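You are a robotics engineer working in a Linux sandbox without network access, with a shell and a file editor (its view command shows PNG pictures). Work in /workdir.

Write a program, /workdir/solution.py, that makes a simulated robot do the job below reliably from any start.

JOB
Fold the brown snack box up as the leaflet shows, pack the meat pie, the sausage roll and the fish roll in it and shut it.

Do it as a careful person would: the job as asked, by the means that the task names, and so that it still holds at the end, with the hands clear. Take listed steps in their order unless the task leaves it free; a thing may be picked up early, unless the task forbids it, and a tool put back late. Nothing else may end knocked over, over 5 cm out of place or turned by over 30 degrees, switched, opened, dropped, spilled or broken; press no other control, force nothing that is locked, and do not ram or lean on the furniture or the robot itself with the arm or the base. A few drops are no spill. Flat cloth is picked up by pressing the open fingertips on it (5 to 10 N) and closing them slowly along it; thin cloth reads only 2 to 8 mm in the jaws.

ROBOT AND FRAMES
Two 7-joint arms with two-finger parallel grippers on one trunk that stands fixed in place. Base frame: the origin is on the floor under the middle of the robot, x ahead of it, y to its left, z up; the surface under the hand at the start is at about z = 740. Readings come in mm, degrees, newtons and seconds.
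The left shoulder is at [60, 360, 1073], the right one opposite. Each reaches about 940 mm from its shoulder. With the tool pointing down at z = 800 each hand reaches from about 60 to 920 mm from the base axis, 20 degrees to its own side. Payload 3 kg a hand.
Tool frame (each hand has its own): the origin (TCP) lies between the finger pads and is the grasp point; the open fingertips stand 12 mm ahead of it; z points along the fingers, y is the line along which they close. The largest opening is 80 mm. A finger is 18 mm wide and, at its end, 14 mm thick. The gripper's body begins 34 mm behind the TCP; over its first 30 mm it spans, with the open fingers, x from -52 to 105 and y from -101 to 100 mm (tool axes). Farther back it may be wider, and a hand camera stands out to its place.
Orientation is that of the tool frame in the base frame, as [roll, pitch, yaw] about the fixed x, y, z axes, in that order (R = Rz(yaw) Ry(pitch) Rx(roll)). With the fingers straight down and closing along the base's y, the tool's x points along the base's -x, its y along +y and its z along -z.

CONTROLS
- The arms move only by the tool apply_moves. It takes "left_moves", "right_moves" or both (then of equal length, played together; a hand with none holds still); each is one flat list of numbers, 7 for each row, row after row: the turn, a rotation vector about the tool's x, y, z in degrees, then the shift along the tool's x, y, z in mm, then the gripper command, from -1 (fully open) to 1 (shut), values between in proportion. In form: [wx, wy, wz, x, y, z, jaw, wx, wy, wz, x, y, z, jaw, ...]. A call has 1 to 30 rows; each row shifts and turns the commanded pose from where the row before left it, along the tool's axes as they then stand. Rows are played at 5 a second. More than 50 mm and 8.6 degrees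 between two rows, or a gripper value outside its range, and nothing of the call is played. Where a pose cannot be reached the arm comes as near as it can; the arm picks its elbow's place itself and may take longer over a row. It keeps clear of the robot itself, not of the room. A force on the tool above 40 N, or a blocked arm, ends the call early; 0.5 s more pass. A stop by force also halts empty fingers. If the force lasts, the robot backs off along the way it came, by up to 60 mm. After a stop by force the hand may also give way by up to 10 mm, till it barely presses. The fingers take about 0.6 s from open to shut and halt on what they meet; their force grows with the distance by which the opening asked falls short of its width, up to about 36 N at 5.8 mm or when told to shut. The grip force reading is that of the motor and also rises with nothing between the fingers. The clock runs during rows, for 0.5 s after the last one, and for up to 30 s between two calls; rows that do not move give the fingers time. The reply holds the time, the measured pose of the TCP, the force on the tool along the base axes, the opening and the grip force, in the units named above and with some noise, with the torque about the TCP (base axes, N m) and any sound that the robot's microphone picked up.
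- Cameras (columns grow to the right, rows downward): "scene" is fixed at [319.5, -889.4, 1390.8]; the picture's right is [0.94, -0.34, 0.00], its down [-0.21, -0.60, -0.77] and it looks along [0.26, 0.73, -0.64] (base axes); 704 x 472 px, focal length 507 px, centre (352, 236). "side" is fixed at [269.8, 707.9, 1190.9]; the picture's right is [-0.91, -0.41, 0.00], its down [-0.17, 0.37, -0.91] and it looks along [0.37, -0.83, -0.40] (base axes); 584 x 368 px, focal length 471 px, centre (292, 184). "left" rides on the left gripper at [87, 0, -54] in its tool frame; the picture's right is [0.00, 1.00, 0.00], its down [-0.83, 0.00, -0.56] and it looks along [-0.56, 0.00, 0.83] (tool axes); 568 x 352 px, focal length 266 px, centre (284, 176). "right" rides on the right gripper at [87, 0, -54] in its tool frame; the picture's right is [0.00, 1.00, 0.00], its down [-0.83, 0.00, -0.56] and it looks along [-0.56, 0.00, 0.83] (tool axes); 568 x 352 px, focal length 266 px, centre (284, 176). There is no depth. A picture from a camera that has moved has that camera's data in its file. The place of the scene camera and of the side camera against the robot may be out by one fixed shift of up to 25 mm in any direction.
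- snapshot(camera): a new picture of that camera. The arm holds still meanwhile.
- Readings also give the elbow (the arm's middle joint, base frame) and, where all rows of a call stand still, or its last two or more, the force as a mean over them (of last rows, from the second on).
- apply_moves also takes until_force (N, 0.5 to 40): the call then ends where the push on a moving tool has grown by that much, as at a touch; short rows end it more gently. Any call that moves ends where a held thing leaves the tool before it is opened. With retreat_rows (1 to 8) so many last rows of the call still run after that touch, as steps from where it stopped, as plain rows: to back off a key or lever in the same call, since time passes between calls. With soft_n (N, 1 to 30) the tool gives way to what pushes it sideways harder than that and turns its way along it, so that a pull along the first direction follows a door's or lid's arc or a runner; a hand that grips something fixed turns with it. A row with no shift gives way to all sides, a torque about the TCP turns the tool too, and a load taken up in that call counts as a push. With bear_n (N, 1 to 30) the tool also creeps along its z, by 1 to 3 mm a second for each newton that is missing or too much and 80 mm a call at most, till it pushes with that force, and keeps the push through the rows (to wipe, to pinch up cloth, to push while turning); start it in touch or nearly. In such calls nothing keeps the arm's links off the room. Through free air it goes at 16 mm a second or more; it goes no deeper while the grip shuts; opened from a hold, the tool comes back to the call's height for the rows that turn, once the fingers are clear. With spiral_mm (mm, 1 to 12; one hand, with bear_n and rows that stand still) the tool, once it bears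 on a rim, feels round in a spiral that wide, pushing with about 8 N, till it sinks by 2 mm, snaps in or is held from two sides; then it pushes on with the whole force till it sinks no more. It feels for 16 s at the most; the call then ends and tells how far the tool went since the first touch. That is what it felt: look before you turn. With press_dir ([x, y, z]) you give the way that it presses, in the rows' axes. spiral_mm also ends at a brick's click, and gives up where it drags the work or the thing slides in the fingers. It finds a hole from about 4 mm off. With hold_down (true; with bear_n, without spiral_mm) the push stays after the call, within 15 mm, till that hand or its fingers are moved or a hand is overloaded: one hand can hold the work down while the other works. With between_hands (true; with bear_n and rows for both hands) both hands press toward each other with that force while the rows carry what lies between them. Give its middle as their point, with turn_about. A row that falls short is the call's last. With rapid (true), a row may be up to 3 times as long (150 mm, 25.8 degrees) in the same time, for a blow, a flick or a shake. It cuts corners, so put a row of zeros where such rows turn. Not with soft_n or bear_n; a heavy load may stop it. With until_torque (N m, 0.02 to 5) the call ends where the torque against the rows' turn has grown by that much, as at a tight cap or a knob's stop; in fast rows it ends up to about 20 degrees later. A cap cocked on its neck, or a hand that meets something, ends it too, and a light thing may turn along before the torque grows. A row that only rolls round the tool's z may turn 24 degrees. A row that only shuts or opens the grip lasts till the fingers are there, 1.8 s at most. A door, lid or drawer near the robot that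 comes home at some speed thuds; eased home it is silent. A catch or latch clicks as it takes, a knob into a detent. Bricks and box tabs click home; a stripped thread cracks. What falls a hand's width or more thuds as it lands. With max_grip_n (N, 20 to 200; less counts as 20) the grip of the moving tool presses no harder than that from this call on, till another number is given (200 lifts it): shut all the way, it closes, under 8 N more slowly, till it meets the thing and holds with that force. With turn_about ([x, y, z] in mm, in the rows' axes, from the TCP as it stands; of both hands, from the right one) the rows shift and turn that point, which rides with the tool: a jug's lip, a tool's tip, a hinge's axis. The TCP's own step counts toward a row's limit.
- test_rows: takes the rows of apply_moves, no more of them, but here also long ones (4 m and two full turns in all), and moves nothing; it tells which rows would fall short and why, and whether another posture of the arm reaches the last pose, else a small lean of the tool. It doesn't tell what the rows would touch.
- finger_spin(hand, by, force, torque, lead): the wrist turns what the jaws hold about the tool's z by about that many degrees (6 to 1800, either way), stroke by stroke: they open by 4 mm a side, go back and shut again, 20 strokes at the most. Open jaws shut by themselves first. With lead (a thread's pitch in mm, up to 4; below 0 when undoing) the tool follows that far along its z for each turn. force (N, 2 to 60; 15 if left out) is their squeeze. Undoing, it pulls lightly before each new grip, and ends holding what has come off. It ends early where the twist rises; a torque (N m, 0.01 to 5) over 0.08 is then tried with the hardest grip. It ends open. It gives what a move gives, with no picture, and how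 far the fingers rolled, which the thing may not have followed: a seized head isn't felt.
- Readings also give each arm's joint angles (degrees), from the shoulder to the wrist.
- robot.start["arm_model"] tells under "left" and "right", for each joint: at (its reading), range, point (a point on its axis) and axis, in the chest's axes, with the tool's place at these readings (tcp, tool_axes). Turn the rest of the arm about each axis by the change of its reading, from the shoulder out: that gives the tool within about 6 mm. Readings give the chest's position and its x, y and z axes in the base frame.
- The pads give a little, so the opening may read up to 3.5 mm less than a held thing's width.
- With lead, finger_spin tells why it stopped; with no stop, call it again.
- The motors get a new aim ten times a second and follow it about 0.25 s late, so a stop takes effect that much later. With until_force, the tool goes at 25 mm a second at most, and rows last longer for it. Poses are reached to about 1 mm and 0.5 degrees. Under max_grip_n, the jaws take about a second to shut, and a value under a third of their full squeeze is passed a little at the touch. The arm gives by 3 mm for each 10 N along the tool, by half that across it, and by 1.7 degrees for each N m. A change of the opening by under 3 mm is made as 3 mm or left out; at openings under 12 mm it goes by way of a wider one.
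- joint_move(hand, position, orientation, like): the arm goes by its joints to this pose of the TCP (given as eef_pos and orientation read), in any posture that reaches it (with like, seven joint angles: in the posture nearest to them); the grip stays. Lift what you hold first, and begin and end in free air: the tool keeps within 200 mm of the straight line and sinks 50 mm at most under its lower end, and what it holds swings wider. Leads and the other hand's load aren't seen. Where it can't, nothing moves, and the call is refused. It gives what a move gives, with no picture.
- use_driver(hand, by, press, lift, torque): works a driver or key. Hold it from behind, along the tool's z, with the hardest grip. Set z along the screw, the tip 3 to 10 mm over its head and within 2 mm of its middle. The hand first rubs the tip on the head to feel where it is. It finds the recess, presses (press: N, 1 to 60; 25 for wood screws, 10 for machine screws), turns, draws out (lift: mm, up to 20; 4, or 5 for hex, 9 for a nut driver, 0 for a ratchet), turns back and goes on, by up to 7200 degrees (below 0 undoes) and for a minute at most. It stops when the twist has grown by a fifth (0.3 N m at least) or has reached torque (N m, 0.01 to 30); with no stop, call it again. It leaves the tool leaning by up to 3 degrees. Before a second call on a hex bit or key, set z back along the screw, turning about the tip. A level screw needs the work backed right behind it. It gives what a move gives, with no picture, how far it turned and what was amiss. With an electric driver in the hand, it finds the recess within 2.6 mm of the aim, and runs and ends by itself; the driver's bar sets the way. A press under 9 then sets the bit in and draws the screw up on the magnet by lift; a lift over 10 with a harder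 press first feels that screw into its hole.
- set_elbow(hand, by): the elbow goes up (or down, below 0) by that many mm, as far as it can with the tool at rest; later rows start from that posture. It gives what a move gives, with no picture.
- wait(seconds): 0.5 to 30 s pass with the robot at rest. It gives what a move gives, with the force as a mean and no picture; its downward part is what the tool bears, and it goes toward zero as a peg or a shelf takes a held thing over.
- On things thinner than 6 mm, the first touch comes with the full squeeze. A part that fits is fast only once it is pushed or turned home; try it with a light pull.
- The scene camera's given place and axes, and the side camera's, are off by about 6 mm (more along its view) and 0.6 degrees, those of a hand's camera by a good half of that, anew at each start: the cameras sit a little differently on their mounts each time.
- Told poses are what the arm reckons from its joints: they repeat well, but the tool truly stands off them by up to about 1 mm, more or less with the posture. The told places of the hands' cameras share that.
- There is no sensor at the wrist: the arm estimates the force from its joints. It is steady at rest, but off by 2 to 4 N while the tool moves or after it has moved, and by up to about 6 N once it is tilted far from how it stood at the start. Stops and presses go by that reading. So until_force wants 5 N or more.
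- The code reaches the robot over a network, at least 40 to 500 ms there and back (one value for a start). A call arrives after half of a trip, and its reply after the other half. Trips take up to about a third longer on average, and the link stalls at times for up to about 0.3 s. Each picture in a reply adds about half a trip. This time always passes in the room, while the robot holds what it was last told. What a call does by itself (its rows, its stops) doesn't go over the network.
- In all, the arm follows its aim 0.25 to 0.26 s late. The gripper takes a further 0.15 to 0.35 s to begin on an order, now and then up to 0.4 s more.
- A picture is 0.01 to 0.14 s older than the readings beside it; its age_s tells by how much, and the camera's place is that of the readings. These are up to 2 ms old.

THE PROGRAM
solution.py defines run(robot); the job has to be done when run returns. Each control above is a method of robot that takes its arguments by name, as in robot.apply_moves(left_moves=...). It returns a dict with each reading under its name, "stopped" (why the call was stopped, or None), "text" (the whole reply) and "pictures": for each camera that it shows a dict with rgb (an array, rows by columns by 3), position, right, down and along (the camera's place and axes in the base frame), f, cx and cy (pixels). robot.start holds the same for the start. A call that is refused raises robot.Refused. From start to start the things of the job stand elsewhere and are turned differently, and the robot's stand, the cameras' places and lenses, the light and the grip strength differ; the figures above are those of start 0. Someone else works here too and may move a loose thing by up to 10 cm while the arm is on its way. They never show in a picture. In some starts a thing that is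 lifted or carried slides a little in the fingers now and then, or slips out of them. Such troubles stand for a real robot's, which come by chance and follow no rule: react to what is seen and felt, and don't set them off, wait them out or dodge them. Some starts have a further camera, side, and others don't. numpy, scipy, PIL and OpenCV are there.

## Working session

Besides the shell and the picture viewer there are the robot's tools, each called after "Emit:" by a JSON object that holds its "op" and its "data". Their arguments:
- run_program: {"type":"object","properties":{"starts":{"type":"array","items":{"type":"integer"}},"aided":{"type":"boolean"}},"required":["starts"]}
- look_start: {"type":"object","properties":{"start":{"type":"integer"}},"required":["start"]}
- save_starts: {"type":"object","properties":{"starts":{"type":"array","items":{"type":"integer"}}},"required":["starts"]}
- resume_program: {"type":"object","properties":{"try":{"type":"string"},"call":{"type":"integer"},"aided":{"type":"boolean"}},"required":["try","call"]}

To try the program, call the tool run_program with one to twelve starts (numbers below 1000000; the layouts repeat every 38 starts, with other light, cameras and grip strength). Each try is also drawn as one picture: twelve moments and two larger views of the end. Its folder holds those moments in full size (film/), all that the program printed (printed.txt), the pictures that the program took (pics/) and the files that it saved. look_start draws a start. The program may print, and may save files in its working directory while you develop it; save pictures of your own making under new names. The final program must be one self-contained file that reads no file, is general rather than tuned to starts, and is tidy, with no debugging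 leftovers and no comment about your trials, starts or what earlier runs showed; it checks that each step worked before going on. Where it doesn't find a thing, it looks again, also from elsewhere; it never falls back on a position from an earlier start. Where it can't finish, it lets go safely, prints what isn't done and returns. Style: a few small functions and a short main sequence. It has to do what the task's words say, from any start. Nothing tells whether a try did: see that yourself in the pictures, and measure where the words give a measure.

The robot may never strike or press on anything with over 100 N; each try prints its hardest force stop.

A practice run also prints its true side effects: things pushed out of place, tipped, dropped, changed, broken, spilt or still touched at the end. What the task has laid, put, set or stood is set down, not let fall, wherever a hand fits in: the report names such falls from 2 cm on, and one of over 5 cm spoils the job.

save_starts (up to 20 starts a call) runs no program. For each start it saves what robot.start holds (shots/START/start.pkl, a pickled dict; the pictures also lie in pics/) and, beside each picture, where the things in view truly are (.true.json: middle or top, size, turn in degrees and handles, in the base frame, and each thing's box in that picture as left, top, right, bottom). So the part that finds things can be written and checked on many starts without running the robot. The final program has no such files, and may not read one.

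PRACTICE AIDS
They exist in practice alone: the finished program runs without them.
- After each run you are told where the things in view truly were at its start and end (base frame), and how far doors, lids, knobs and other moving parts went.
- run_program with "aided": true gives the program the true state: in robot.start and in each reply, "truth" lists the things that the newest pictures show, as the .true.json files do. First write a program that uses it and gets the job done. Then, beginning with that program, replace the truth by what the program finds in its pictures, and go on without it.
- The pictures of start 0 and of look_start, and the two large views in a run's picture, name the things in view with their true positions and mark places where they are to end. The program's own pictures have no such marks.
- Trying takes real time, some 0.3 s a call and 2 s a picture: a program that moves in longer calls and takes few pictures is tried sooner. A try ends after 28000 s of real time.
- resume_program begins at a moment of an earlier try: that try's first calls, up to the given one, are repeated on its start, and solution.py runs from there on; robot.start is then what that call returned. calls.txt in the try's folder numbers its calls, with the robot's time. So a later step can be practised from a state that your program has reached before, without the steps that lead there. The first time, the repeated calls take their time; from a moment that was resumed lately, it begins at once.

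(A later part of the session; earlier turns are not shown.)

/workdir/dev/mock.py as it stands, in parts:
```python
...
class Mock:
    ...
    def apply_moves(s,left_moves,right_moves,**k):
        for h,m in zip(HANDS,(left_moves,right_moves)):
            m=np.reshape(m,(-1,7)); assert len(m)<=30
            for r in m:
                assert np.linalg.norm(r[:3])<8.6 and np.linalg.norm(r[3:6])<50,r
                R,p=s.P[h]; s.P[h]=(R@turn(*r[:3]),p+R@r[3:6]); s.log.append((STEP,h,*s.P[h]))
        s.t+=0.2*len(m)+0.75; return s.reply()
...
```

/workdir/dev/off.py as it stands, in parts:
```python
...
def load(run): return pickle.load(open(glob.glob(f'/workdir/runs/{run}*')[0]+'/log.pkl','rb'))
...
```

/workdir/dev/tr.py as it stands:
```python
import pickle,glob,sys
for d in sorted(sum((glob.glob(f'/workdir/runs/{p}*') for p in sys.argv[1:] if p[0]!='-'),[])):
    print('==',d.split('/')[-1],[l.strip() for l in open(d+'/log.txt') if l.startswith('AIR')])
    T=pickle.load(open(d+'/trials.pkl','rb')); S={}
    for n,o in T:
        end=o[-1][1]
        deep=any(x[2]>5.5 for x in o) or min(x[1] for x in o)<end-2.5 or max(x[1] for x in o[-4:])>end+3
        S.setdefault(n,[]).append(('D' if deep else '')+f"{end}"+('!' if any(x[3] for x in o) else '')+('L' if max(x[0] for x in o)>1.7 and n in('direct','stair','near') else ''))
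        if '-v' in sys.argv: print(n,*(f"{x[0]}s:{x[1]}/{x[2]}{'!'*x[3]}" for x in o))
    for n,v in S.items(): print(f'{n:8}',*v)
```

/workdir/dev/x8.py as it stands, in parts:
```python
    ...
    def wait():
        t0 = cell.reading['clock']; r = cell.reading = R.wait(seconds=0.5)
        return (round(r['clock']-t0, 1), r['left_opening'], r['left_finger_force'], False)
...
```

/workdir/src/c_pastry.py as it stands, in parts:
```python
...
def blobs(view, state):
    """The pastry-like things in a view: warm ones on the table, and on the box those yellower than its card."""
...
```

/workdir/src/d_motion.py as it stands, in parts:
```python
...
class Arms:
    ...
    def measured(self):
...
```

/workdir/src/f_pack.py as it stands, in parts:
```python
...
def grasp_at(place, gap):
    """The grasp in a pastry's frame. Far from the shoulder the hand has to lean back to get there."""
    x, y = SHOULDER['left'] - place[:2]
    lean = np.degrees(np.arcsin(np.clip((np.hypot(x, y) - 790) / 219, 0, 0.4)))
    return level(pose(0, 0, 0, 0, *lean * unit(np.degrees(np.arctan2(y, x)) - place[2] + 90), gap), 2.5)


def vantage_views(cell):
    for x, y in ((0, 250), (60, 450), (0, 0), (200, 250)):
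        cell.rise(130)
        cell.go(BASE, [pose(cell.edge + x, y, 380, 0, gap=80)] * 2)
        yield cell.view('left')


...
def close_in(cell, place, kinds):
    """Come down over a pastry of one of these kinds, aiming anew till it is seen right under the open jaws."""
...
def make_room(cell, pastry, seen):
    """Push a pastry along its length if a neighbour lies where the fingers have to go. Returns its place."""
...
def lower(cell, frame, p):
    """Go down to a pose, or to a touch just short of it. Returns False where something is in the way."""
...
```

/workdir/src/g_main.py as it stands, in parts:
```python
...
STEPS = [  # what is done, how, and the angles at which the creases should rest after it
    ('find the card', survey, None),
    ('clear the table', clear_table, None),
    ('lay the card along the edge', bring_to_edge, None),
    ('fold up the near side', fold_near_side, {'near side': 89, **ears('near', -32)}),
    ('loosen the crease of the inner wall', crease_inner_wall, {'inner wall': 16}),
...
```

```bash
cd /workdir; python - <<'EOF'
import pickle,numpy as np,glob,re
for d in sorted(glob.glob('runs/111_*')):
    L,S=pickle.load(open(d+'/log.pkl','rb'))
    B=[e for e in L if e.get('bj')]
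    for a,b in zip(B,B[1:]):
        if b['aim'][0,2]>30:
            o=[]
            for e in (a,b):
                k,t=min(((k,t) for k,t in e['truth'].items() if k in('meat pie','sausage roll','fish roll')),key=lambda kt:np.linalg.norm(np.array(kt[1]['centre'][:2])-e['aim'][0,:2]))
                th=np.radians(e['aim'][0,3]); v=np.array(t['centre'][:2])-e['aim'][0,:2]
                o.append(f"{k[:4]} gap {e['aim'][0,6]:.1f} along {v@[np.cos(th),np.sin(th)]:.1f} dz {t['centre'][2]-740-e['aim'][0,2]:.1f} tilt {t['tilt']}")
            print(d[9:],*o,f"dt {b['clock']-a['clock']:.1f}",sep=' | ')
EOF
```

```text
start0 | meat gap 53.5 along -0.1 dz 9.5 tilt 0 | meat gap 53.5 along -0.0 dz 10.5 tilt 0 | dt 8.1
start0 | saus gap 35.0 along -0.3 dz 10.5 tilt 0 | saus gap 35.0 along -1.3 dz 10.5 tilt 0 | dt 7.9
start0 | fish gap 27.5 along -1.1 dz 9.5 tilt 0 | fish gap 27.5 along -1.3 dz 9.5 tilt 0 | dt 7.9
start0 | meat gap 52.5 along 0.9 dz 10.5 tilt 0 | meat gap 52.5 along 0.9 dz 10.5 tilt 0 | dt 7.9
start0 | saus gap 34.0 along -0.3 dz 10.5 tilt 0 | saus gap 34.0 along -0.4 dz 10.5 tilt 0 | dt 8.1
start11 | meat gap 52.0 along 0.4 dz 10.5 tilt 0 | meat gap 52.0 along 0.4 dz 10.5 tilt 0 | dt 8.0
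start11 | saus gap 35.5 along -0.2 dz 9.5 tilt 0 | saus gap 35.5 along 0.8 dz 5.5 tilt 0 | dt 8.2
start11 | fish gap 28.0 along -0.7 dz 9.5 tilt 0 | fish gap 28.0 along -0.1 dz 4.5 tilt 0 | dt 8.2
start11 | meat gap 52.0 along 0.6 dz 9.5 tilt 0 | meat gap 52.0 along 0.2 dz 10.5 tilt 0 | dt 8.3
start11 | saus gap 37.0 along 0.8 dz 10.5 tilt 0 | saus gap 37.0 along 0.9 dz 4.5 tilt 0 | dt 8.2
start11 | fish gap 28.0 along -0.1 dz 9.5 tilt 0 | fish gap 28.0 along -0.1 dz 4.5 tilt 0 | dt 8.4
start23 | meat gap 52.8 along -1.4 dz 10.5 tilt 0 | meat gap 52.8 along -1.9 dz 9.5 tilt 0 | dt 7.9
start23 | saus gap 37.0 along 0.5 dz 10.5 tilt 0 | saus gap 37.0 along -0.3 dz 4.5 tilt 0 | dt 8.0
start23 | fish gap 29.0 along -1.1 dz 10.5 tilt 0 | fish gap 29.0 along -1.1 dz 9.5 tilt 0 | dt 7.9
start23 | meat gap 52.0 along -0.9 dz 10.5 tilt 0 | meat gap 52.0 along 1.3 dz 5.5 tilt 31 | dt 7.9
start23 | saus gap 34.5 along -0.1 dz 9.5 tilt 0 | saus gap 34.5 along -0.1 dz 10.5 tilt 0 | dt 8.2
start23 | fish gap 28.0 along -1.0 dz 9.5 tilt 0 | fish gap 28.0 along -1.0 dz 6.5 tilt 0 | dt 7.9
start36 | meat gap 51.8 along -0.5 dz 10.5 tilt 0 | meat gap 51.8 along -0.5 dz 10.5 tilt 0 | dt 7.8
start36 | saus gap 33.5 along 0.3 dz 10.5 tilt 0 | saus gap 33.5 along 0.3 dz 10.5 tilt 0 | dt 8.2
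start36 | fish gap 27.6 along 0.0 dz 9.5 tilt 0 | fish gap 27.6 along -1.0 dz 10.5 tilt 0 | dt 8.6
start36 | meat gap 52.0 along 0.7 dz 10.5 tilt 0 | meat gap 52.0 along 0.7 dz 9.5 tilt 0 | dt 7.9
start36 | saus gap 32.7 along 0.6 dz 10.5 tilt 0 | saus gap 32.7 along 0.6 dz 10.5 tilt 0 | dt 7.8
start36 | fish gap 29.0 along -0.5 dz 8.5 tilt 0 | fish gap 29.0 along -0.5 dz 6.5 tilt 0 | dt 8.0
start5 | meat gap 51.7 along 1.7 dz 11.5 tilt 0 | meat gap 51.7 along 1.7 dz 12.5 tilt 0 | dt 8.1
start5 | saus gap 36.9 along 0.7 dz 9.5 tilt 0 | saus gap 36.9 along 0.7 dz 6.5 tilt 0 | dt 8.1
start5 | fish gap 29.0 along 1.8 dz 9.5 tilt 0 | fish gap 29.0 along 1.8 dz 6.5 tilt 0 | dt 8.2
start5 | meat gap 53.0 along 1.8 dz 10.5 tilt 0 | meat gap 53.0 along 1.8 dz 10.5 tilt 0 | dt 8.1
start5 | saus gap 34.6 along 1.6 dz 11.5 tilt 0 | saus gap 34.6 along 0.6 dz 10.5 tilt 0 | dt 8.2
start5 | fish gap 29.0 along 0.9 dz 9.5 tilt 0 | fish gap 29.0 along -23.7 dz -21.5 tilt 7 | dt 8.3
start9 | meat gap 52.0 along 1.9 dz 9.5 tilt 0 | meat gap 52.0 along 1.9 dz 10.5 tilt 0 | dt 7.7
start9 | saus gap 37.0 along 0.4 dz 10.5 tilt 0 | saus gap 37.0 along 1.4 dz 2.5 tilt 0 | dt 7.6
start9 | fish gap 29.0 along -0.7 dz 9.5 tilt 0 | fish gap 29.0 along -0.7 dz 4.5 tilt 0 | dt 7.6
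start9 | meat gap 52.0 along -0.5 dz 10.5 tilt 0 | meat gap 52.0 along -0.5 dz 10.5 tilt 0 | dt 7.6
start9 | saus gap 37.0 along 0.7 dz 10.5 tilt 0 | saus gap 37.0 along 0.6 dz 1.5 tilt 0 | dt 7.9
start9 | fish gap 29.0 along -0.6 dz 8.5 tilt 0 | fish gap 29.0 along -1.2 dz 7.5 tilt 0 | dt 7.9
```

```bash
cd /workdir; cat > dev/x10.py <<'EOF'
import random
def exp(cell):
    R = cell.robot; out = []; sg = [1]; random.seed(1)
    def go(qs, m=1., **kw):
        rows = []
        for q in qs:
            sg[0] *= -1; rows += [0, 0, 0, m*sg[0], 0, 0, 1-q/40]
        r = cell.reading = R.apply_moves(left_moves=rows, **kw); return r
    def trial(tag, a, q):
        go([a], 0); R.wait(seconds=1); t0 = go([a])['clock']; rs = [go([q])]
        time.sleep(random.random()*0.9)
        rs += [R.wait(seconds=0.5) for _ in range(2)]
        out.append((tag, a, q, [(round(r['clock']-t0, 2), r['left_opening'], r['left_finger_force'], bool(r.get('stopped'))) for r in rs]))
    for n in range(30):
        trial('air', 75, 51); trial('air', 58, 51)
    go([80], 0); cell.aim = cell.measured(); cell.aim[0, 6] = 80
    kind = 'meat pie'
    for view in vantage_views(cell):
        seen = blobs(view, cell.box)
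        if len(seen) >= 3: break
    for pastry in sorted(seen, key=partial(unlikeness, kind=kind)):
        found, place = close_in(cell, make_room(cell, pastry, seen), [kind])
        if found: break
    lower(cell, place, grasp_at(place, 75))
    for n in range(20):
        trial('pie', 75, 51); trial('pie', 58, 51)
    pickle.dump(out, open('trials.pkl', 'wb'))
    raise SystemExit
STEPS[1] = ('clear the table', exp, None)
EOF
python mk.py extra=dev/x10.py
```

```text
1263 lines
```

Emit:
{"op": "run_program", "data": {"starts": [36,10], "aided": true}}

```text
start 36: the program ran to its end; ended at 790 s after 633 calls; force stops 0; side effects: sn pie is still touched; picture: runs/112_start36/film.png
truly, at the start (base frame, mm): brown snack box middle [660.0, -168.0, 741.0], turned 163.0 degrees; meat pie middle [511.0, 125.0, 753.0], turned 138.0 degrees; brown snack box inside top [660.0, -170.0, 743.0], turned 163.0 degrees; sausage roll middle [654.0, 133.0, 753.0], turned 121.0 degrees; fish roll middle [752.0, 389.0, 752.0], turned 4.0 degrees; brown snack box back wall middle [625.0, -286.0, 741.0], turned to -0.0 degrees (shut 90.0, open 0.0); brown snack box right back ear middle [512.0, -252.0, 741.0], turned to 0.0 degrees (shut 90.0, open 0.0); brown snack box right side middle [547.0, -134.0, 741.0], turned to 0.0 degrees (shut 90.0, open 0.0); brown snack box left back ear middle [738.0, -319.0, 741.0], turned to 0.0 degrees (shut 90.0, open 0.0); brown snack box lid middle [591.0, -399.0, 741.0], turned to 0.0 degrees (shut 90.0, open 0.0); brown snack box left side middle [773.0, -202.0, 741.0], turned to 0.0 degrees (shut 90.0, open 0.0); brown snack box right lid wing middle [486.0, -372.0, 741.0], turned to 0.0 degrees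 (shut 90.0, open 0.0); brown snack box left lid wing middle [693.0, -433.0, 741.0], turned to 0.0 degrees (shut 90.0, open 0.0); brown snack box front wall middle [695.0, -50.0, 741.0], turned to -0.0 degrees (shut 90.0, open 0.0); brown snack box right front ear middle [582.0, -17.0, 741.0], turned to -0.0 degrees (shut 90.0, open 0.0); brown snack box wall top middle [704.0, -21.0, 741.0], turned to -0.0 degrees (shut 90.0, open 0.0)
truly, at the end (base frame, mm): brown snack box middle [660.0, -168.0, 741.0], turned 163.0 degrees; meat pie middle [518.0, 127.0, 753.0], turned 138.0 degrees; brown snack box inside top [660.0, -170.0, 743.0], turned 163.0 degrees; sausage roll middle [654.0, 133.0, 753.0], turned 121.0 degrees; fish roll middle [752.0, 389.0, 752.0], turned 4.0 degrees; brown snack box right front ear middle [582.0, -17.0, 741.0], turned to -0.0 degrees (shut 90.0, open 0.0); brown snack box lid middle [591.0, -399.0, 741.0], turned to 0.0 degrees (shut 90.0, open 0.0); brown snack box inner wall middle [712.0, 7.0, 741.0], turned to -0.0 degrees (shut 90.0, open 0.0); brown snack box wall top middle [704.0, -21.0, 741.0], turned to -0.0 degrees (shut 90.0, open 0.0); brown snack box lid flap middle [558.0, -508.0, 741.0], turned to 0.0 degrees (shut 90.0, open 0.0); brown snack box right lid wing middle [486.0, -372.0, 741.0], turned to 0.0 degrees (shut 90.0, open 0.0); brown snack box front wall middle [695.0, -50.0, 741.0], turned to -0.0 degrees (shut 90.0, open 0.0); brown snack box left lid wing middle [693.0, -433.0, 741.0], turned to 0.0 degrees (shut 90.0, open 0.0); brown snack box right side middle [547.0, -134.0, 741.0], turned to 0.0 degrees (shut 90.0, open 0.0); brown snack box back wall middle [625.0, -286.0, 741.0], turned to -0.0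 degrees (shut 90.0, open 0.0); brown snack box right back ear middle [512.0, -252.0, 741.0], turned to 0.0 degrees (shut 90.0, open 0.0)
truly, parts that move: brown snack box back wall turns from 90 (shut) to 0 (open) degrees: -0 at the start, -0 to -0 on the way, -0 at the end; brown snack box right back ear turns from 90 (shut) to 0 (open) degrees: 0 at the start, 0 to 0 on the way, 0 at the end; brown snack box right side turns from 90 (shut) to 0 (open) degrees: 0 at the start, 0 to 0 on the way, 0 at the end; brown snack box left back ear turns from 90 (shut) to 0 (open) degrees: 0 at the start, 0 to 0 on the way, 0 at the end; brown snack box lid turns from 90 (shut) to 0 (open) degrees: 0 at the start, 0 to 0 on the way, 0 at the end; brown snack box left side turns from 90 (shut) to 0 (open) degrees: 0 at the start, 0 to 0 on the way, 0 at the end; brown snack box right lid wing turns from 90 (shut) to 0 (open) degrees: 0 at the start, 0 to 0 on the way, 0 at the end; brown snack box left lid wing turns from 90 (shut) to 0 (open) degrees: 0 at the start, 0 to 0 on the way, 0 at the end

start 10: the program ran to its end; ended at 779 s after 633 calls; force stops 0; side effects: sn pie is still touched; picture: runs/112_start10/film.png
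truly, at the start (base frame, mm): brown snack box middle [720.0, -16.0, 741.0], turned -173.0 degrees; meat pie middle [531.0, 339.0, 753.0], turned 15.0 degrees; brown snack box inside top [720.0, -18.0, 743.0], turned -173.0 degrees; sausage roll middle [646.0, 388.0, 753.0], turned -81.0 degrees; fish roll middle [711.0, 264.0, 752.0], turned 174.0 degrees; brown snack box right back ear middle [618.0, -152.0, 741.0], turned to 0.0 degrees (shut 90.0, open 0.0); brown snack box back wall middle [735.0, -138.0, 741.0], turned to -0.0 degrees (shut 90.0, open 0.0); brown snack box right side middle [603.0, -31.0, 741.0], turned to 0.0 degrees (shut 90.0, open 0.0); brown snack box right lid wing middle [644.0, -272.0, 741.0], turned to 0.0 degrees (shut 90.0, open 0.0); brown snack box lid middle [750.0, -255.0, 741.0], turned to 0.0 degrees (shut 90.0, open 0.0); brown snack box left back ear middle [852.0, -122.0, 741.0], turned to 0.0 degrees (shut 90.0, open 0.0); brown snack box left lid wing middle [858.0, -245.0, 741.0], turned to 0.0 degrees (shut 90.0, open 0.0); brown snack box left side middle [837.0, -1.0, 741.0], turned to 0.0 degrees (shut 90.0, open 0.0); brown snack box right front ear middle [587.0, 91.0, 741.0], turned to -0.0 degrees (shut 90.0, open 0.0); brown snack box inner wall middle [697.0, 165.0, 741.0], turned to -0.0 degrees (shut 90.0, open 0.0); brown snack box lid flap middle [765.0, -368.0, 741.0], turned to 0.0 degrees (shut 90.0, open 0.0)
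truly, at the end (base frame, mm): brown snack box middle [720.0, -16.0, 741.0], turned -173.0 degrees; meat pie middle [531.0, 339.0, 753.0], turned 15.0 degrees; brown snack box inside top [720.0, -18.0, 743.0], turned -173.0 degrees; sausage roll middle [646.0, 388.0, 753.0], turned -81.0 degrees; fish roll middle [711.0, 264.0, 752.0], turned 174.0 degrees; brown snack box inner wall middle [697.0, 165.0, 741.0], turned to -0.0 degrees (shut 90.0, open 0.0); brown snack box right lid wing middle [644.0, -272.0, 741.0], turned to 0.0 degrees (shut 90.0, open 0.0); brown snack box right front ear middle [587.0, 91.0, 741.0], turned to -0.0 degrees (shut 90.0, open 0.0); brown snack box right back ear middle [618.0, -152.0, 741.0], turned to 0.0 degrees (shut 90.0, open 0.0); brown snack box wall top middle [700.0, 136.0, 741.0], turned to -0.0 degrees (shut 90.0, open 0.0); brown snack box front wall middle [704.0, 106.0, 741.0], turned to -0.0 degrees (shut 90.0, open 0.0); brown snack box lid middle [750.0, -255.0, 741.0], turned to 0.0 degrees (shut 90.0, open 0.0); brown snack box back wall middle [735.0, -138.0, 741.0], turned to -0.0 degrees (shut 90.0, open 0.0); brown snack box lid flap middle [765.0, -368.0, 741.0], turned to 0.0 degrees (shut 90.0, open 0.0); brown snack box right side middle [603.0, -31.0, 741.0], turned to 0.0 degrees (shut 90.0, open 0.0); brown snack box left front ear middle [821.0, 121.0, 741.0], turned to -0.0 degrees (shut 90.0, open 0.0)
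truly, parts that move: brown snack box right back ear turns from 90 (shut) to 0 (open) degrees: 0 at the start, 0 to 0 on the way, 0 at the end; brown snack box back wall turns from 90 (shut) to 0 (open) degrees: -0 at the start, -0 to -0 on the way, -0 at the end; brown snack box right side turns from 90 (shut) to 0 (open) degrees: 0 at the start, 0 to 0 on the way, 0 at the end; brown snack box right lid wing turns from 90 (shut) to 0 (open) degrees: 0 at the start, 0 to 0 on the way, 0 at the end; brown snack box lid turns from 90 (shut) to 0 (open) degrees: 0 at the start, 0 to 0 on the way, 0 at the end; brown snack box left back ear turns from 90 (shut) to 0 (open) degrees: 0 at the start, 0 to 0 on the way, 0 at the end; brown snack box left lid wing turns from 90 (shut) to 0 (open) degrees: 0 at the start, 0 to 0 on the way, 0 at the end; brown snack box left side turns from 90 (shut) to 0 (open) degrees: 0 at the start, 0 to 0 on the way, 0 at the end
```

```bash
cd /workdir; cat > dev/tr2.py <<'EOF'
import pickle,glob,sys,collections
for d in sorted(glob.glob(f'/workdir/runs/{sys.argv[1]}_*')):
    D=collections.defaultdict(list)
    for tag,a,q,rs in pickle.load(open(d+'/trials.pkl','rb')): D[tag,a,q].append(rs)
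    for k,v in D.items():
        print('==',d[-7:],k)
        print(' ; '.join(' '.join(f"{t:.1f}:{o-k[2]:+.1f}"+(f"/{f:.0f}" if f>2.5 else '')+'!'*s for t,o,f,s in rs) for rs in v[:int(sys.argv[2]) if len(sys.argv)>2 else 99]))
EOF
python dev/tr2.py 112 20
```

```text
== start10 ('air', 75, 51)
1.2:+0.0 2.4:+0.0 3.5:+0.0 ; 1.3:+0.0 3.1:+0.0 4.1:+0.0 ; 1.3:+0.0 2.8:+0.0 3.9:+0.0 ; 1.3:+0.0 2.9:+0.0 4.0:+0.0 ; 1.3:+0.0 2.5:+0.0 3.5:+0.0 ; 1.3:+0.0 3.1:+0.0 4.2:+0.0 ; 1.2:+0.0 3.0:+0.0 4.1:+0.0 ; 1.3:+0.0 2.8:+0.0 3.8:+0.0 ; 1.3:+0.0 2.6:+0.0 3.6:+0.0 ; 1.3:+0.0 3.2:+0.0 4.2:+0.0 ; 1.3:+0.0 2.4:+0.0 3.4:+0.0 ; 1.3:+0.0 3.2:+0.0 4.2:+0.0 ; 1.2:+0.0 2.5:+0.0 3.6:+0.0 ; 1.3:+0.0 2.4:+0.0 3.5:+0.0 ; 1.3:+0.0 2.7:+0.0 3.8:+0.0 ; 1.3:+0.0 2.5:+0.0 3.6:+0.0 ; 1.3:+0.0 2.6:+0.0 3.7:+0.0 ; 1.3:+0.0 2.6:+0.0 3.7:+0.0 ; 1.3:+0.0 3.1:+0.0 4.2:+0.0 ; 1.3:+0.0 3.0:+0.0 4.0:+0.0
== start10 ('air', 58, 51)
1.3:+0.0 3.1:+0.0 4.2:+0.0 ; 1.3:+0.0 2.6:+0.0 3.7:+0.0 ; 1.3:+0.0 2.8:+0.0 3.9:+0.0 ; 1.3:+0.0 3.0:+0.0 4.1:+0.0 ; 1.2:+0.0 2.3:+0.0 3.4:+0.0 ; 1.3:+0.0 2.7:+0.0 3.8:+0.0 ; 1.3:+0.0 2.4:+0.0 3.4:+0.0 ; 1.2:+0.0 3.0:+0.0 4.0:+0.0 ; 1.2:+0.0 3.2:+0.0 4.2:+0.0 ; 1.2:+0.0 2.3:+0.0 3.4:+0.0 ; 1.2:+0.0 2.8:+0.0 3.9:+0.0 ; 1.2:+0.0 2.7:+0.0 3.7:+0.0 ; 1.2:+0.0 2.7:+0.0 3.8:+0.0 ; 1.3:+0.0 2.6:+0.0 3.7:+0.0 ; 1.3:+0.0 2.9:+0.0 4.0:+0.0 ; 1.3:+0.0 2.6:+0.0 3.6:+0.0 ; 1.2:+0.0 2.7:+0.0 3.8:+0.0 ; 1.3:+0.0 2.4:+0.0 3.4:+0.0 ; 1.3:+0.0 2.9:+0.0 3.9:+0.0 ; 1.3:+0.0 2.5:+0.0 3.6:+0.0
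== start10 ('pie', 75, 51)
1.3:+0.7 2.5:+0.7 3.6:+0.7 ; 1.3:+0.1 3.0:+0.1 4.1:+0.0 ; 1.3:+0.5 2.7:+0.4 3.8:+0.4 ; 1.3:+0.8 2.8:+0.7 3.9:+0.7 ; 1.4:+1.1/4 3.0:-0.1 4.1:-0.1 ; 1.2:+0.5 2.8:+0.4 3.8:+0.4 ; 1.2:+0.6 2.4:+0.5 3.4:+0.5 ; 1.3:+1.1 3.3:+0.3 4.3:+0.3 ; 1.5:-0.3! 2.9:-0.3 4.0:-0.3 ; 1.2:+0.8 2.8:+0.4 3.8:+0.4 ; 1.2:+0.1 3.0:+0.1 4.1:+0.1 ; 1.6:-0.6! 3.4:-0.6 4.5:-0.6 ; 1.3:+0.8 2.8:+0.8 3.9:-5.7/10 ; 1.2:+0.8 2.8:+0.4 3.9:+0.3 ; 1.3:+0.1 2.6:+0.1 3.7:+0.1 ; 1.7:-0.3! 3.6:-0.2 4.7:-0.2 ; 1.5:-0.4! 3.3:-0.4 4.4:-0.4 ; 1.3:+0.7 3.1:+0.4 4.2:+0.3 ; 1.3:+0.3 3.1:+0.1 4.2:+0.1 ; 1.3:+0.1 2.9:+0.1 3.9:+0.1
== start10 ('pie', 58, 51)
1.3:+0.4 2.8:+0.4 3.9:+0.4 ; 1.3:+0.8 3.0:+0.7 4.1:+0.7 ; 1.3:+0.6/4 2.8:+0.1 3.9:+0.1 ; 1.3:+0.4 3.1:+0.4 4.1:+0.4 ; 1.3:+0.6 2.7:+0.6 3.7:+0.6 ; 1.3:+0.0 2.4:-0.1 3.5:-0.1 ; 1.3:+0.3 3.0:+0.3 4.1:+0.3 ; 1.5:-2.0/4! 3.1:-5.0/12 4.1:+0.4 ; 1.3:+0.3 2.6:+0.1 3.6:+0.1 ; 1.3:-0.2 3.3:-0.4 4.4:-0.4 ; 1.3:+0.7 2.9:+0.3 3.9:+0.3 ; 1.5:-6.2/9! 2.8:+0.1 3.9:+0.1 ; 1.3:+0.1 3.2:+0.1 4.3:+0.1 ; 1.5:-0.3! 3.0:-0.3 4.1:-0.3 ; 1.4:-5.9/9! 2.9:+0.4 4.0:+0.3 ; 1.3:+0.3 2.4:+0.3 3.5:+0.3 ; 1.3:+0.1 3.1:+0.1 4.2:+0.1 ; 1.3:-0.1 3.0:-0.3 4.1:-0.3 ; 1.4:-6.2/8! 2.9:+0.5 4.0:+0.5 ; 1.3:+0.6 2.8:-0.5 3.8:+0.1
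== start36 ('air', 75, 51)
1.3:+0.1 2.6:+0.1 3.6:+0.1 ; 1.3:+0.1 3.1:+0.1 4.2:+0.1 ; 1.3:+0.1 2.8:+0.1 3.9:+0.1 ; 1.3:+0.1 3.0:+0.1 4.1:+0.1 ; 1.3:+0.1 2.4:+0.1 3.5:+0.1 ; 1.3:+0.1 3.2:+0.1 4.3:+0.1 ; 1.3:+0.1 3.1:+0.1 4.2:+0.1 ; 1.3:+0.1 2.8:+0.1 3.9:+0.1 ; 1.3:+0.1 2.5:+0.1 3.6:+0.1 ; 1.3:+0.1 3.2:+0.1 4.3:+0.1 ; 1.3:+0.1 2.4:+0.1 3.5:+0.1 ; 1.3:+0.1 3.2:+0.1 4.3:+0.1 ; 1.3:+0.1 2.6:+0.1 3.7:+0.1 ; 1.3:+0.1 2.4:+0.1 3.5:+0.1 ; 1.3:+0.1 2.8:+0.1 3.9:+0.1 ; 1.5:+0.1 2.8:+0.1 3.9:+0.1 ; 1.3:+0.1 2.8:+0.1 3.9:+0.1 ; 1.3:+0.1 2.7:+0.1 3.8:+0.1 ; 1.3:+0.1 3.2:+0.1 4.2:+0.1 ; 1.3:+0.1 3.0:+0.1 4.0:+0.1
== start36 ('air', 58, 51)
1.3:+0.1 3.2:+0.1 4.3:+0.1 ; 1.3:+0.1 2.6:+0.1 3.7:+0.1 ; 1.3:+0.1 2.8:+0.1 3.8:+0.1 ; 1.3:+0.1 3.1:+0.1 4.2:+0.1 ; 1.3:+0.1 2.4:+0.1 3.5:+0.1 ; 1.3:+0.1 2.8:+0.1 3.9:+0.1 ; 1.3:+0.1 2.5:+0.1 3.6:+0.1 ; 1.3:+0.1 3.0:+0.1 4.3:+0.1 ; 1.3:+0.1 3.3:+0.1 4.3:+0.1 ; 1.3:+0.1 2.4:+0.1 3.5:+0.1 ; 1.3:+0.1 2.9:+0.1 4.0:+0.1 ; 1.3:+0.1 2.7:+0.1 3.8:+0.1 ; 1.3:+0.1 2.8:+0.1 3.9:+0.1 ; 1.3:+0.1 2.5:+0.1 3.6:+0.1 ; 1.3:+0.1 2.8:+0.1 3.9:+0.1 ; 1.3:+0.1 2.6:+0.1 3.7:+0.1 ; 1.3:+0.1 2.8:+0.1 3.9:+0.1 ; 1.3:+0.1 2.5:+0.1 3.6:+0.1 ; 1.3:+0.1 2.9:+0.1 4.0:+0.1 ; 1.3:+0.1 2.6:+0.1 3.7:+0.1
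== start36 ('pie', 75, 51)
1.4:-5.9/11! 2.7:-0.2 3.7:+0.3 ; 1.2:-6.1/9! 2.9:+0.3 4.0:+0.3 ; 1.2:-2.0/3! 2.6:-5.9/10 3.7:+0.3 ; 1.4:-6.4/9! 3.0:+0.1 4.1:+0.1 ; 1.6:-5.9/10! 3.1:+0.1 4.2:-6.6/9 ; 1.3:-6.1/10! 2.8:+0.1 3.9:+0.1 ; 1.2:-6.1/10! 2.3:-0.6/5 3.4:-0.2 ; 1.2:-6.4/9! 3.2:+0.3 4.3:+0.3 ; 1.3:+0.3 2.8:+0.1 3.9:+0.1 ; 1.3:-6.1/10! 2.8:-1.8/20 3.9:+0.3 ; 1.1:-6.4/9! 2.9:+0.3 4.0:+0.1 ; 1.2:-6.4/10! 3.1:+0.1 4.2:+0.3 ; 1.3:-6.4/10! 2.9:+0.3 4.0:+0.3 ; 1.3:-6.6/9! 3.0:+0.3 4.1:+0.3 ; 1.3:-6.1/9! 2.6:+0.3 3.7:+0.3 ; 1.1:-6.4/9! 3.1:+0.3 4.1:+0.1 ; 1.5:-5.9/10! 3.3:-5.7/12 4.4:+0.5 ; 1.3:-1.5/3! 3.2:-1.8/3 4.3:-1.8 ; 1.4:+0.3 3.3:+0.1 4.3:-0.2 ; 1.3:+0.3 2.9:+0.3 3.9:+0.1
== start36 ('pie', 58, 51)
1.1:-2.2/3! 2.7:-5.0/12 3.8:+0.3 ; 1.1:-6.1/10! 2.8:+0.3 3.9:+0.5 ; 1.5:-6.4/9! 3.0:+0.3 4.1:+0.3 ; 1.2:-1.1! 3.0:-1.3 4.1:-1.3 ; 1.1:-6.6/7! 2.5:+0.3 3.6:+0.3 ; 1.2:-6.4/10! 2.3:-0.2 3.5:+0.5 ; 1.2:-1.1! 2.9:-0.9 4.0:-0.9 ; 1.1:-6.4/10! 2.7:-0.4 3.8:-0.4 ; 1.2:-4.3/16! 2.4:+0.3 3.6:+0.3 ; 1.1:-6.1/9! 3.1:-6.8/8 4.2:+0.1 ; 1.2:-2.0/3! 2.8:-0.4 3.9:+0.3 ; 1.1:-6.1/10! 2.4:-0.4 3.5:-0.6 ; 1.3:-2.0/3! 3.3:+0.1 4.3:-0.4 ; 1.1:-6.1/10! 2.6:-6.1/10 3.7:+0.8 ; 1.3:-6.1/10! 2.9:-5.7/11 4.0:-0.9/4 ; 1.2:-6.1/9! 2.3:+0.5 3.4:-6.6/8 ; 1.3:-1.3/3! 3.1:-1.5/3 4.2:-1.5 ; 1.1:-1.8/3! 2.9:+1.0 4.0:+0.8 ; 1.3:+0.3 2.9:+0.1 4.0:+0.1 ; 1.3:+0.3 2.8:+0.3 3.9:+0.3
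```

```bash
cd /workdir; for d in $(grep -l "dlog('rest'" runs/*/solution.py); do d=$(dirname $d); echo $d; grep -E "^(rest|move)" $d/log.txt | cut -c1-190; done; python dev/tr.py 110 | cut -c1-400 | head -30
```

```text
runs/102_start36
rest 0.5 1.2s:26.9>1.2s:26.9 1.2s:26.9>1.2s:26.9
rest 1 1.2s:26.9>1.1s:26.9 1.1s:26.9>1.2s:26.9
rest 1.4 1.2s:26.9>1.2s:26.9 1.0s:26.9>1.2s:26.9
rest 1.7 1.0s:26.9>1.2s:26.9 0.9s:26.9>1.2s:26.9
rest 2 1.1s:26.9>1.2s:29.9 1.2s:26.9>1.2s:29.9
rest 2.5 1.2s:26.9>1.2s:29.9 1.2s:26.9>1.2s:29.9
rest -1 1.2s:26.9>1.3s:26.9 1.3s:26.9>1.2s:26.9
rest -1.4 1.0s:26.9>1.2s:26.9 1.2s:26.9>1.4s:26.9
rest -1.7 1.0s:26.9>1.2s:26.9 1.1s:26.9>1.2s:26.9
rest -2.5 1.2s:26.9>1.2s:23.9 1.2s:26.9>1.2s:23.9
move 0 0 2.0s:26.9 2.4s:26.9 2.2s:26.9
move 0 1 2.0s:26.9 2.2s:26.9 2.2s:26.9
move 0 1.4 2.2s:26.9 2.0s:28.1 2.0s:26.9
move 0 2 2.0s:29.9 2.2s:29.9 2.2s:29.9
move 0 2.8 2.2s:29.9 2.4s:29.9 2.2s:29.9
move 1 0 1.8s:26.9 1.8s:26.9 1.8s:26.9
move 1 1 1.8s:28.1 1.8s:28.1 1.8s:28.1
move 1 1.4 1.8s:28.1 1.8s:28.1 1.8s:28.1
move 1 2 1.8s:29.0 1.8s:29.0 1.7s:29.0
move 1 2.8 1.8s:29.9 1.8s:29.9 1.8s:29.9
move 3 0 1.8s:26.9 1.8s:26.9 1.8s:26.9
move 3 1 1.9s:28.1 1.8s:28.1 1.8s:28.1
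move 3 1.4 1.8s:28.1 1.8s:28.1 1.8s:28.1
move 3 2 1.8s:29.0 1.9s:29.0 1.8s:29.0
move 3 2.8 1.8s:29.9 1.8s:29.9 1.8s:29.9
move 8 0 1.8s:26.9 1.8s:26.9 1.8s:26.9
move 8 1 1.7s:28.1 1.7s:28.1 1.8s:28.1
move 8 1.4 1.8s:28.1 1.8s:28.1 1.8s:28.1
move 8 2 1.8s:29.0 1.8s:29.0 1.8s:29.0
move 8 2.8 1.7s:29.9 1.8s:29.9 1.8s:29.9
== 110_start23 []
r58.1    D44.5 D51.5 50.7 51.2 51.0 50.7 D51.2 50.7
r58.2    46.8! D48.9! 51.5 D48.9! 51.5 51.5 D48.1! 50.7
r66.1    50.2 50.7 50.2 D51.5 50.7 50.7 52.0 51.2
r75.2    D51.2 51.5 D51.5 D48.4! D48.1! 51.0 D48.6! 51.2
r58.1b   50.7 50.7 51.2 51.0 50.7 50.7 50.7 51.2
direct   50.7 50.7 D52.0
== 110_start36 []
r58.1    49.2 D49.9 51.3 51.1 51.1 50.8 50.8 D50.6
r58.2    47.1! D48.5! 46.5! D48.5! D48.3! D48.5! D47.6! D48.3!
r66.1    51.3 D50.8 D51.3 50.8 51.3 51.1 50.8 51.1
r75.2    D48.5! D47.6! D48.5! 46.9! D42.1! 46.5! D48.3! D49.0!
r58.1b   50.8 50.8 50.8 51.1 50.8 51.1 51.3 50.8
direct   49.9 50.1! D51.1!
```

```bash
cd /workdir; grep -v "^AIR" runs/109_start36/log.txt | cut -c1-200 | sed -n 8,32p; grep -A22 "sight z=42 sausage" runs/111_start36/log.txt | head -30 | cut -c1-150; awk '$2>98 && $2<112' runs/111_start36/calls.txt
```

```text
T meat 48 1.4s:48.8/2.8 48.8/4.0
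T meat 48 1.4s:43.0/12.5! 48.5/2.5
T meat 48 1.2s:42.3/11.3! 49.0/2.1
T meat 48 1.2s:42.1/10.6! 48.8/3.4
  [113] sight z=150 sausage roll [655.9 130.7 -59.2] off [1.7 0.4 0.1] err [3.  0.4] -0
  [116] sight z=42 None [655.9 130.7 -59.2] off [0. 0. 0.] None
  [119] sight z=150 None [655.9 130.7 -59.2] off [0. 0. 0.] None
  [121] sight z=150 meat pie [510.3 126.5 -43.2] off [0.  0.6 0.5] err [-0.9 -0.1] -0
  [124] sight z=150 fish roll [754.6 388.3   3.6] off [2.1 0.5 0.2] err [ 2.5 -0.9] -0
T saus 32 1.2s:31.5/0.2 31.5/0.2
T saus 32 1.2s:31.5/0.2 31.5/0.1
T saus 32 1.4s:31.5/0.1 31.5/0.0
T saus 32 1.2s:31.5/0.0 31.5/0.0
  [158] sight z=150 fish roll [754.3 388.3   3.6] off [1.2 0.7 1. ] err [2.3 0.1] -0
  [161] sight z=42 fish roll [757.1 388.2   3.6] off [2.8 0.2 0. ] err [ 5.1 -0.1] -0
T fish 24 1.6s:19.3/13.3! 23.7/0.6
T fish 24 1.2s:23.9/0.4 23.9/0.8
T fish 24 1.9s:23.7/0.4 23.9/0.7
T fish 24 1.4s:24.2/0.6 24.4/1.4
  [99] sight z=42 sausage roll [725.8 128.5 -55.4] off [0.6 0.3 0.2] err [0. 1.] -0
    shut 37 37.0 0.1
    hold 37.0 37.0 0.2 moved 27.3 of 83 ('sausage roll', 0.0)
    shut 37 37.0 0.0
    hold 37.0 37.0 0.2 moved 26.5 of 85 ('sausage roll', 0.0)
    shut 36 36.1 0.1
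    hold 36.0 36.1 0.1 moved 28.2 of 83 ('sausage roll', 0.0)
    shut 36 36.1 0.1
    hold 36.0 36.1 0.2 moved 27.4 of 82 ('sausage roll', 0.0)
    shut 35 33.1 1.6
    hold 33.5 33.4 3.3 moved 15.8 of 83 ('sausage roll', 8.0)
    shut 35 33.4 1.5
    hold 33.5 33.4 1.0 moved -0.1 of 83 ('sausage roll', 18.0)
    END
    hold 33.5 33.4 1.5 moved -0.1 of 83 ('sausage roll', 33.0)
  [169] sight z=150 fish roll [752.  388.    3.5] off [1.  0.9 0.5] err [-0.1 -1. ] -1
  [172] sight z=42 fish roll [751.7 388.5   3.6] off [0.2 0.5 0.1] err [-0.3 -0.5] -0
    shut 29 27.6 2.2
    hold 27.6 27.6 1.3 moved -0.1 of 105 ('fish roll', 17.0)
    END
    hold 27.6 27.6 1.9 moved 0.1 of 105 ('fish roll', 33.0)
  [200] sight z=150 meat pie [510.6 126.5 -44. ] off [1.7 0.1 0.6] err [-0.7  0. ] -1
  [202] sight z=42 meat pie [510.6 126.5 -43.3] off [0.1 0.  0.6] err [-0.6  0.1] -0
--
  [242] sight z=42 sausage roll [726.1 128.6 -55.4] off [0.1 0.1 0.1] err [-0.4  0.4] -0
    shut 35 35.4 0.1
    hold 35.0 35.4 0.1 moved 29.0 of 85 ('sausage roll', 0.0)
    shut 35 35.4 0.1
    hold 35.0 35.4 0.2 moved 28.3 of 86 ('sausage roll', 0.0)
    shut 35 35.4 0.1
68 98.9 s apply_moves
69 99.0 s snapshot
70 101.5 s apply_moves
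71 103.4 s apply_moves
72 103.5 s snapshot
73 107.2 s apply_moves
74 107.3 s snapshot
75 110.4 s apply_moves
76 111.4 s apply_moves
77 111.5 s snapshot
```

```bash
cd /workdir; cat > dev/x10.py <<'EOF'
import random
def exp(cell):
    R = cell.robot; out = []; sg = [1]; random.seed(1)
    def go(qs, m=1., **kw):
        rows = []
        for q in qs:
            sg[0] *= -1; rows += [0, 0, 0, m*sg[0], 0, 0, 1-q/40]
        r = cell.reading = R.apply_moves(left_moves=rows, **kw); return r
    def trial(tag, a, qs, m, **kw):
        t0 = go([a], 0)['clock']; rs = [go(qs, m, **kw)]
        rs += [R.wait(seconds=0.5) for _ in range(2)]
        out.append((tag, a, 51, [(round(r['clock']-t0, 2), r['left_opening'], r['left_finger_force'], bool(r.get('stopped'))) for r in rs]))
    kind = 'meat pie'
    for view in vantage_views(cell):
        seen = blobs(view, cell.box)
        if len(seen) >= 3: break
    for pastry in sorted(seen, key=partial(unlikeness, kind=kind)):
        found, place = close_in(cell, make_room(cell, pastry, seen), [kind])
        if found: break
    lower(cell, place, grasp_at(place, 75))
    for n in range(12):
        trial('B51.49', 70, [51.49], 0)
        trial('D', 70, [51, 52.6], 0)
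        trial('E2', 70, [51, 51, 52.6], 1)
        trial('E3', 70, [51, 51, 51, 52.6], 1)
        trial('C50.51', 70, [50.51], 0)
        trial('G53-2', 54, [52], 0)
        trial('H54>51.4', 54, [51.4], 0)
    pickle.dump(out, open('trials.pkl', 'wb'))
    raise SystemExit
STEPS[1] = ('clear the table', exp, None)
EOF
python mk.py extra=dev/x10.py
```

```text
1265 lines
```

Emit:
{"op": "run_program", "data": {"starts": [36], "aided": true}}

```text
start 36: the program ran to its end; ended at 443 s after 368 calls; force stops 0; side effects: none; picture: runs/113_start36/film.png
truly, at the start (base frame, mm): brown snack box middle [660.0, -168.0, 741.0], turned 163.0 degrees; meat pie middle [511.0, 125.0, 753.0], turned 138.0 degrees; brown snack box inside top [660.0, -170.0, 743.0], turned 163.0 degrees; sausage roll middle [654.0, 133.0, 753.0], turned 121.0 degrees; fish roll middle [752.0, 389.0, 752.0], turned 4.0 degrees; brown snack box back wall middle [625.0, -286.0, 741.0], turned to -0.0 degrees (shut 90.0, open 0.0); brown snack box right back ear middle [512.0, -252.0, 741.0], turned to 0.0 degrees (shut 90.0, open 0.0); brown snack box right side middle [547.0, -134.0, 741.0], turned to 0.0 degrees (shut 90.0, open 0.0); brown snack box left back ear middle [738.0, -319.0, 741.0], turned to 0.0 degrees (shut 90.0, open 0.0); brown snack box lid middle [591.0, -399.0, 741.0], turned to 0.0 degrees (shut 90.0, open 0.0); brown snack box left side middle [773.0, -202.0, 741.0], turned to 0.0 degrees (shut 90.0, open 0.0); brown snack box right lid wing middle [486.0, -372.0, 741.0], turned to 0.0 degrees (shut 90.0, open 0.0); brown snack box left lid wing middle [693.0, -433.0, 741.0], turned to 0.0 degrees (shut 90.0, open 0.0); brown snack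 box front wall middle [695.0, -50.0, 741.0], turned to -0.0 degrees (shut 90.0, open 0.0); brown snack box right front ear middle [582.0, -17.0, 741.0], turned to -0.0 degrees (shut 90.0, open 0.0); brown snack box wall top middle [704.0, -21.0, 741.0], turned to -0.0 degrees (shut 90.0, open 0.0)
truly, at the end (base frame, mm): brown snack box middle [660.0, -168.0, 741.0], turned 163.0 degrees; meat pie middle [497.0, 137.0, 753.0], turned 137.0 degrees; brown snack box inside top [660.0, -170.0, 743.0], turned 163.0 degrees; sausage roll middle [654.0, 133.0, 753.0], turned 121.0 degrees; fish roll middle [752.0, 389.0, 752.0], turned 4.0 degrees; brown snack box right front ear middle [582.0, -17.0, 741.0], turned to -0.0 degrees (shut 90.0, open 0.0); brown snack box inner wall middle [712.0, 7.0, 741.0], turned to -0.0 degrees (shut 90.0, open 0.0); brown snack box wall top middle [704.0, -21.0, 741.0], turned to -0.0 degrees (shut 90.0, open 0.0); brown snack box lid middle [591.0, -399.0, 741.0], turned to 0.0 degrees (shut 90.0, open 0.0); brown snack box front wall middle [695.0, -50.0, 741.0], turned to -0.0 degrees (shut 90.0, open 0.0); brown snack box lid flap middle [558.0, -508.0, 741.0], turned to 0.0 degrees (shut 90.0, open 0.0); brown snack box right lid wing middle [486.0, -372.0, 741.0], turned to 0.0 degrees (shut 90.0, open 0.0); brown snack box right side middle [547.0, -134.0, 741.0], turned to 0.0 degrees (shut 90.0, open 0.0); brown snack box left lid wing middle [693.0, -433.0, 741.0], turned to 0.0 degrees (shut 90.0, open 0.0); brown snack box back wall middle [625.0, -286.0, 741.0], turned to -0.0 degrees (shut 90.0, open 0.0); brown snack box right back ear middle [512.0, -252.0, 741.0], turned to 0.0 degrees (shut 90.0, open 0.0)
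truly, parts that move: brown snack box back wall turns from 90 (shut) to 0 (open) degrees: -0 at the start, -0 to -0 on the way, -0 at the end; brown snack box right back ear turns from 90 (shut) to 0 (open) degrees: 0 at the start, 0 to 0 on the way, 0 at the end; brown snack box right side turns from 90 (shut) to 0 (open) degrees: 0 at the start, 0 to 0 on the way, 0 at the end; brown snack box left back ear turns from 90 (shut) to 0 (open) degrees: 0 at the start, 0 to 0 on the way, 0 at the end; brown snack box lid turns from 90 (shut) to 0 (open) degrees: 0 at the start, 0 to 0 on the way, 0 at the end; brown snack box left side turns from 90 (shut) to 0 (open) degrees: 0 at the start, 0 to 0 on the way, 0 at the end; brown snack box right lid wing turns from 90 (shut) to 0 (open) degrees: 0 at the start, 0 to 0 on the way, 0 at the end; brown snack box left lid wing turns from 90 (shut) to 0 (open) degrees: 0 at the start, 0 to 0 on the way, 0 at the end
```

```bash
cd /workdir; python dev/tr2.py 113 20
```

```text
== start36 ('B51.49', 70, 51)
1.2:-5.5/10! 2.3:+0.8 3.5:+1.0 ; 1.4:-0.6! 2.5:-0.9 3.6:-0.9 ; 1.2:-0.6! 2.3:-0.9 3.4:-0.9 ; 1.0:+0.8 2.1:+0.5 3.2:+0.5 ; 1.3:-5.9/9! 2.4:+0.8 3.5:+0.8 ; 1.1:-5.9/9! 2.2:+0.1 3.3:-4.8/12 ; 1.3:-5.9/10! 2.4:+0.3/5 3.5:+0.5 ; 1.3:-5.7/9! 2.4:+0.8 3.5:+0.8 ; 1.4:-5.9/9! 2.5:+0.8 3.6:+0.8 ; 1.2:-3.2/16 2.3:+1.0 3.4:+1.0 ; 1.2:+0.5 2.3:+0.5 3.4:+0.5 ; 1.1:+0.8 2.2:+0.8 3.3:+0.8
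== start36 ('D', 70, 51)
3.3:+1.7 4.4:+1.9 5.5:+1.9 ; 2.1:+1.9/5 3.2:+1.9 4.2:+1.7 ; 1.9:+1.9 3.0:+1.7 4.1:+1.9 ; 1.7:+2.1 2.8:+1.7 3.9:+1.4 ; 2.0:+1.7 3.1:+1.7 4.2:+1.7 ; 2.1:+2.1 3.2:+1.2 4.3:+1.4 ; 1.3:+0.1 2.4:+0.1 3.6:+0.1 ; 2.0:+1.9 3.1:+1.9 4.2:+1.9 ; 1.8:+1.7 2.9:+1.9 4.0:+1.9 ; 2.0:+1.2 3.1:+1.2 4.2:+1.2 ; 1.2:-0.2 2.3:-0.2 3.4:-0.2 ; 1.4:-0.2 2.5:-0.2 3.6:-0.2
== start36 ('E2', 70, 51)
1.7:+0.1 3.0:+0.1 4.1:+0.1 ; 1.2:+0.3 2.3:+0.3 3.4:+0.3 ; 1.7:+2.1 2.8:-3.4/13 3.9:+1.9 ; 1.2:+0.1 2.3:+0.1 3.4:+0.1 ; 1.2:+0.1 2.3:+0.1 3.4:+0.1 ; 1.8:+1.9 2.9:+1.7 4.0:+1.4 ; 1.2:+0.5 2.3:+0.3 3.4:+0.5 ; 1.2:+0.3 2.3:+0.3 3.4:+0.3 ; 1.7:+0.3 2.8:+1.2 3.9:+1.4 ; 1.7:+1.4 2.8:+1.4 3.9:+1.4 ; 1.2:-0.2 2.3:-0.2 3.3:-0.2 ; 1.2:-0.2 2.3:-0.2 3.4:-0.2
== start36 ('E3', 70, 51)
1.9:+2.4 3.0:+1.2 4.1:+1.0 ; 1.9:+1.9 3.0:+1.9 4.1:+1.9 ; 1.8:+1.9 2.9:+1.9 4.0:+1.9 ; 1.9:+2.1 3.0:+1.4 4.1:+1.4 ; 1.4:+0.5 2.5:+0.5 3.6:+0.5 ; 1.9:+2.1 3.0:+1.2 4.1:+1.9 ; 2.0:+2.1 3.1:+1.4 4.2:+1.4 ; 2.2:+2.1 3.3:-5.5/7 4.4:+1.4 ; 2.0:+1.9 3.1:+1.4 4.2:+1.7 ; 1.4:+0.5 2.5:+0.3 3.6:+0.3 ; 1.4:-0.2 2.5:-0.2 3.6:-0.2 ; 1.4:-0.2 2.4:-0.2 3.5:-0.2
== start36 ('C50.51', 70, 51)
1.3:-2.0/3! 2.4:-2.0 3.5:-2.0/3 ; 1.8:+0.1! 2.9:-2.0/3 4.0:-0.2 ; 1.3:-6.6/10! 2.4:-1.5 3.5:-1.1 ; 1.1:-6.6/10! 2.2:-0.4 3.2:+0.5 ; 1.8:-0.2! 2.9:-5.9/12 4.0:+0.1/8 ; 1.1:-2.9/3! 2.2:-1.1 3.3:-0.2 ; 1.2:-2.5/3! 2.3:+1.0 3.4:-0.9 ; 1.3:-2.0/3! 2.3:+1.0 3.4:-7.5/8 ; 1.3:-6.6/11! 2.4:-0.4 3.5:-0.4 ; 1.2:-2.0 2.3:+0.5 3.4:+0.5 ; 1.2:-0.2 2.3:-0.2 3.4:-0.2 ; 1.0:-0.2 2.1:-0.2 3.2:-0.2
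== start36 ('G53-2', 54, 51)
1.1:-4.3! 2.2:+1.2 3.3:+1.2 ; 1.3:+0.3! 2.4:+0.3 3.5:+0.3 ; 1.1:-0.2 2.2:-0.2 3.3:-0.2 ; 1.5:+0.3! 2.6:+0.3 3.7:+0.3 ; 1.0:-0.6 2.1:+2.6 3.2:+1.0 ; 1.1:-0.2! 2.2:-0.4 3.3:-0.4 ; 1.1:-0.6/3! 2.1:+2.4 3.2:+1.9 ; 1.4:+0.1! 2.5:+0.1 3.6:+0.1 ; 0.8:+2.6 1.9:+2.6 3.0:+2.6 ; 1.3:+0.5 2.4:+0.5 3.5:+0.5 ; 0.8:+2.8 1.9:+2.8 3.0:+2.8 ; 0.8:+2.8 1.9:+2.8 3.0:+2.8
== start36 ('H54>51.4', 54, 51)
1.3:+0.8 2.4:+0.8 3.5:+0.8 ; 1.7:+0.5 2.7:-5.7/10 3.9:+0.5 ; 1.2:+10.4! 2.3:-6.1/8 3.4:-0.4/4 ; 1.2:+0.5 2.3:+0.5 3.4:+0.5 ; 0.9:-1.1! 2.0:-0.6 3.1:-0.6 ; 1.0:-6.1/9! 2.1:-0.2 3.2:+1.0 ; 1.6:+0.8 2.7:+0.8 3.8:+0.8 ; 1.1:-1.1! 2.2:-1.3 3.3:-1.3 ; 1.5:+0.1! 2.6:-0.2 3.7:-0.2 ; 1.3:+0.5 2.4:+0.5 3.4:+0.5 ; 1.3:-0.2 2.4:-0.2 3.5:-0.2 ; 1.3:-0.2 2.4:-0.2 3.5:-0.2
```

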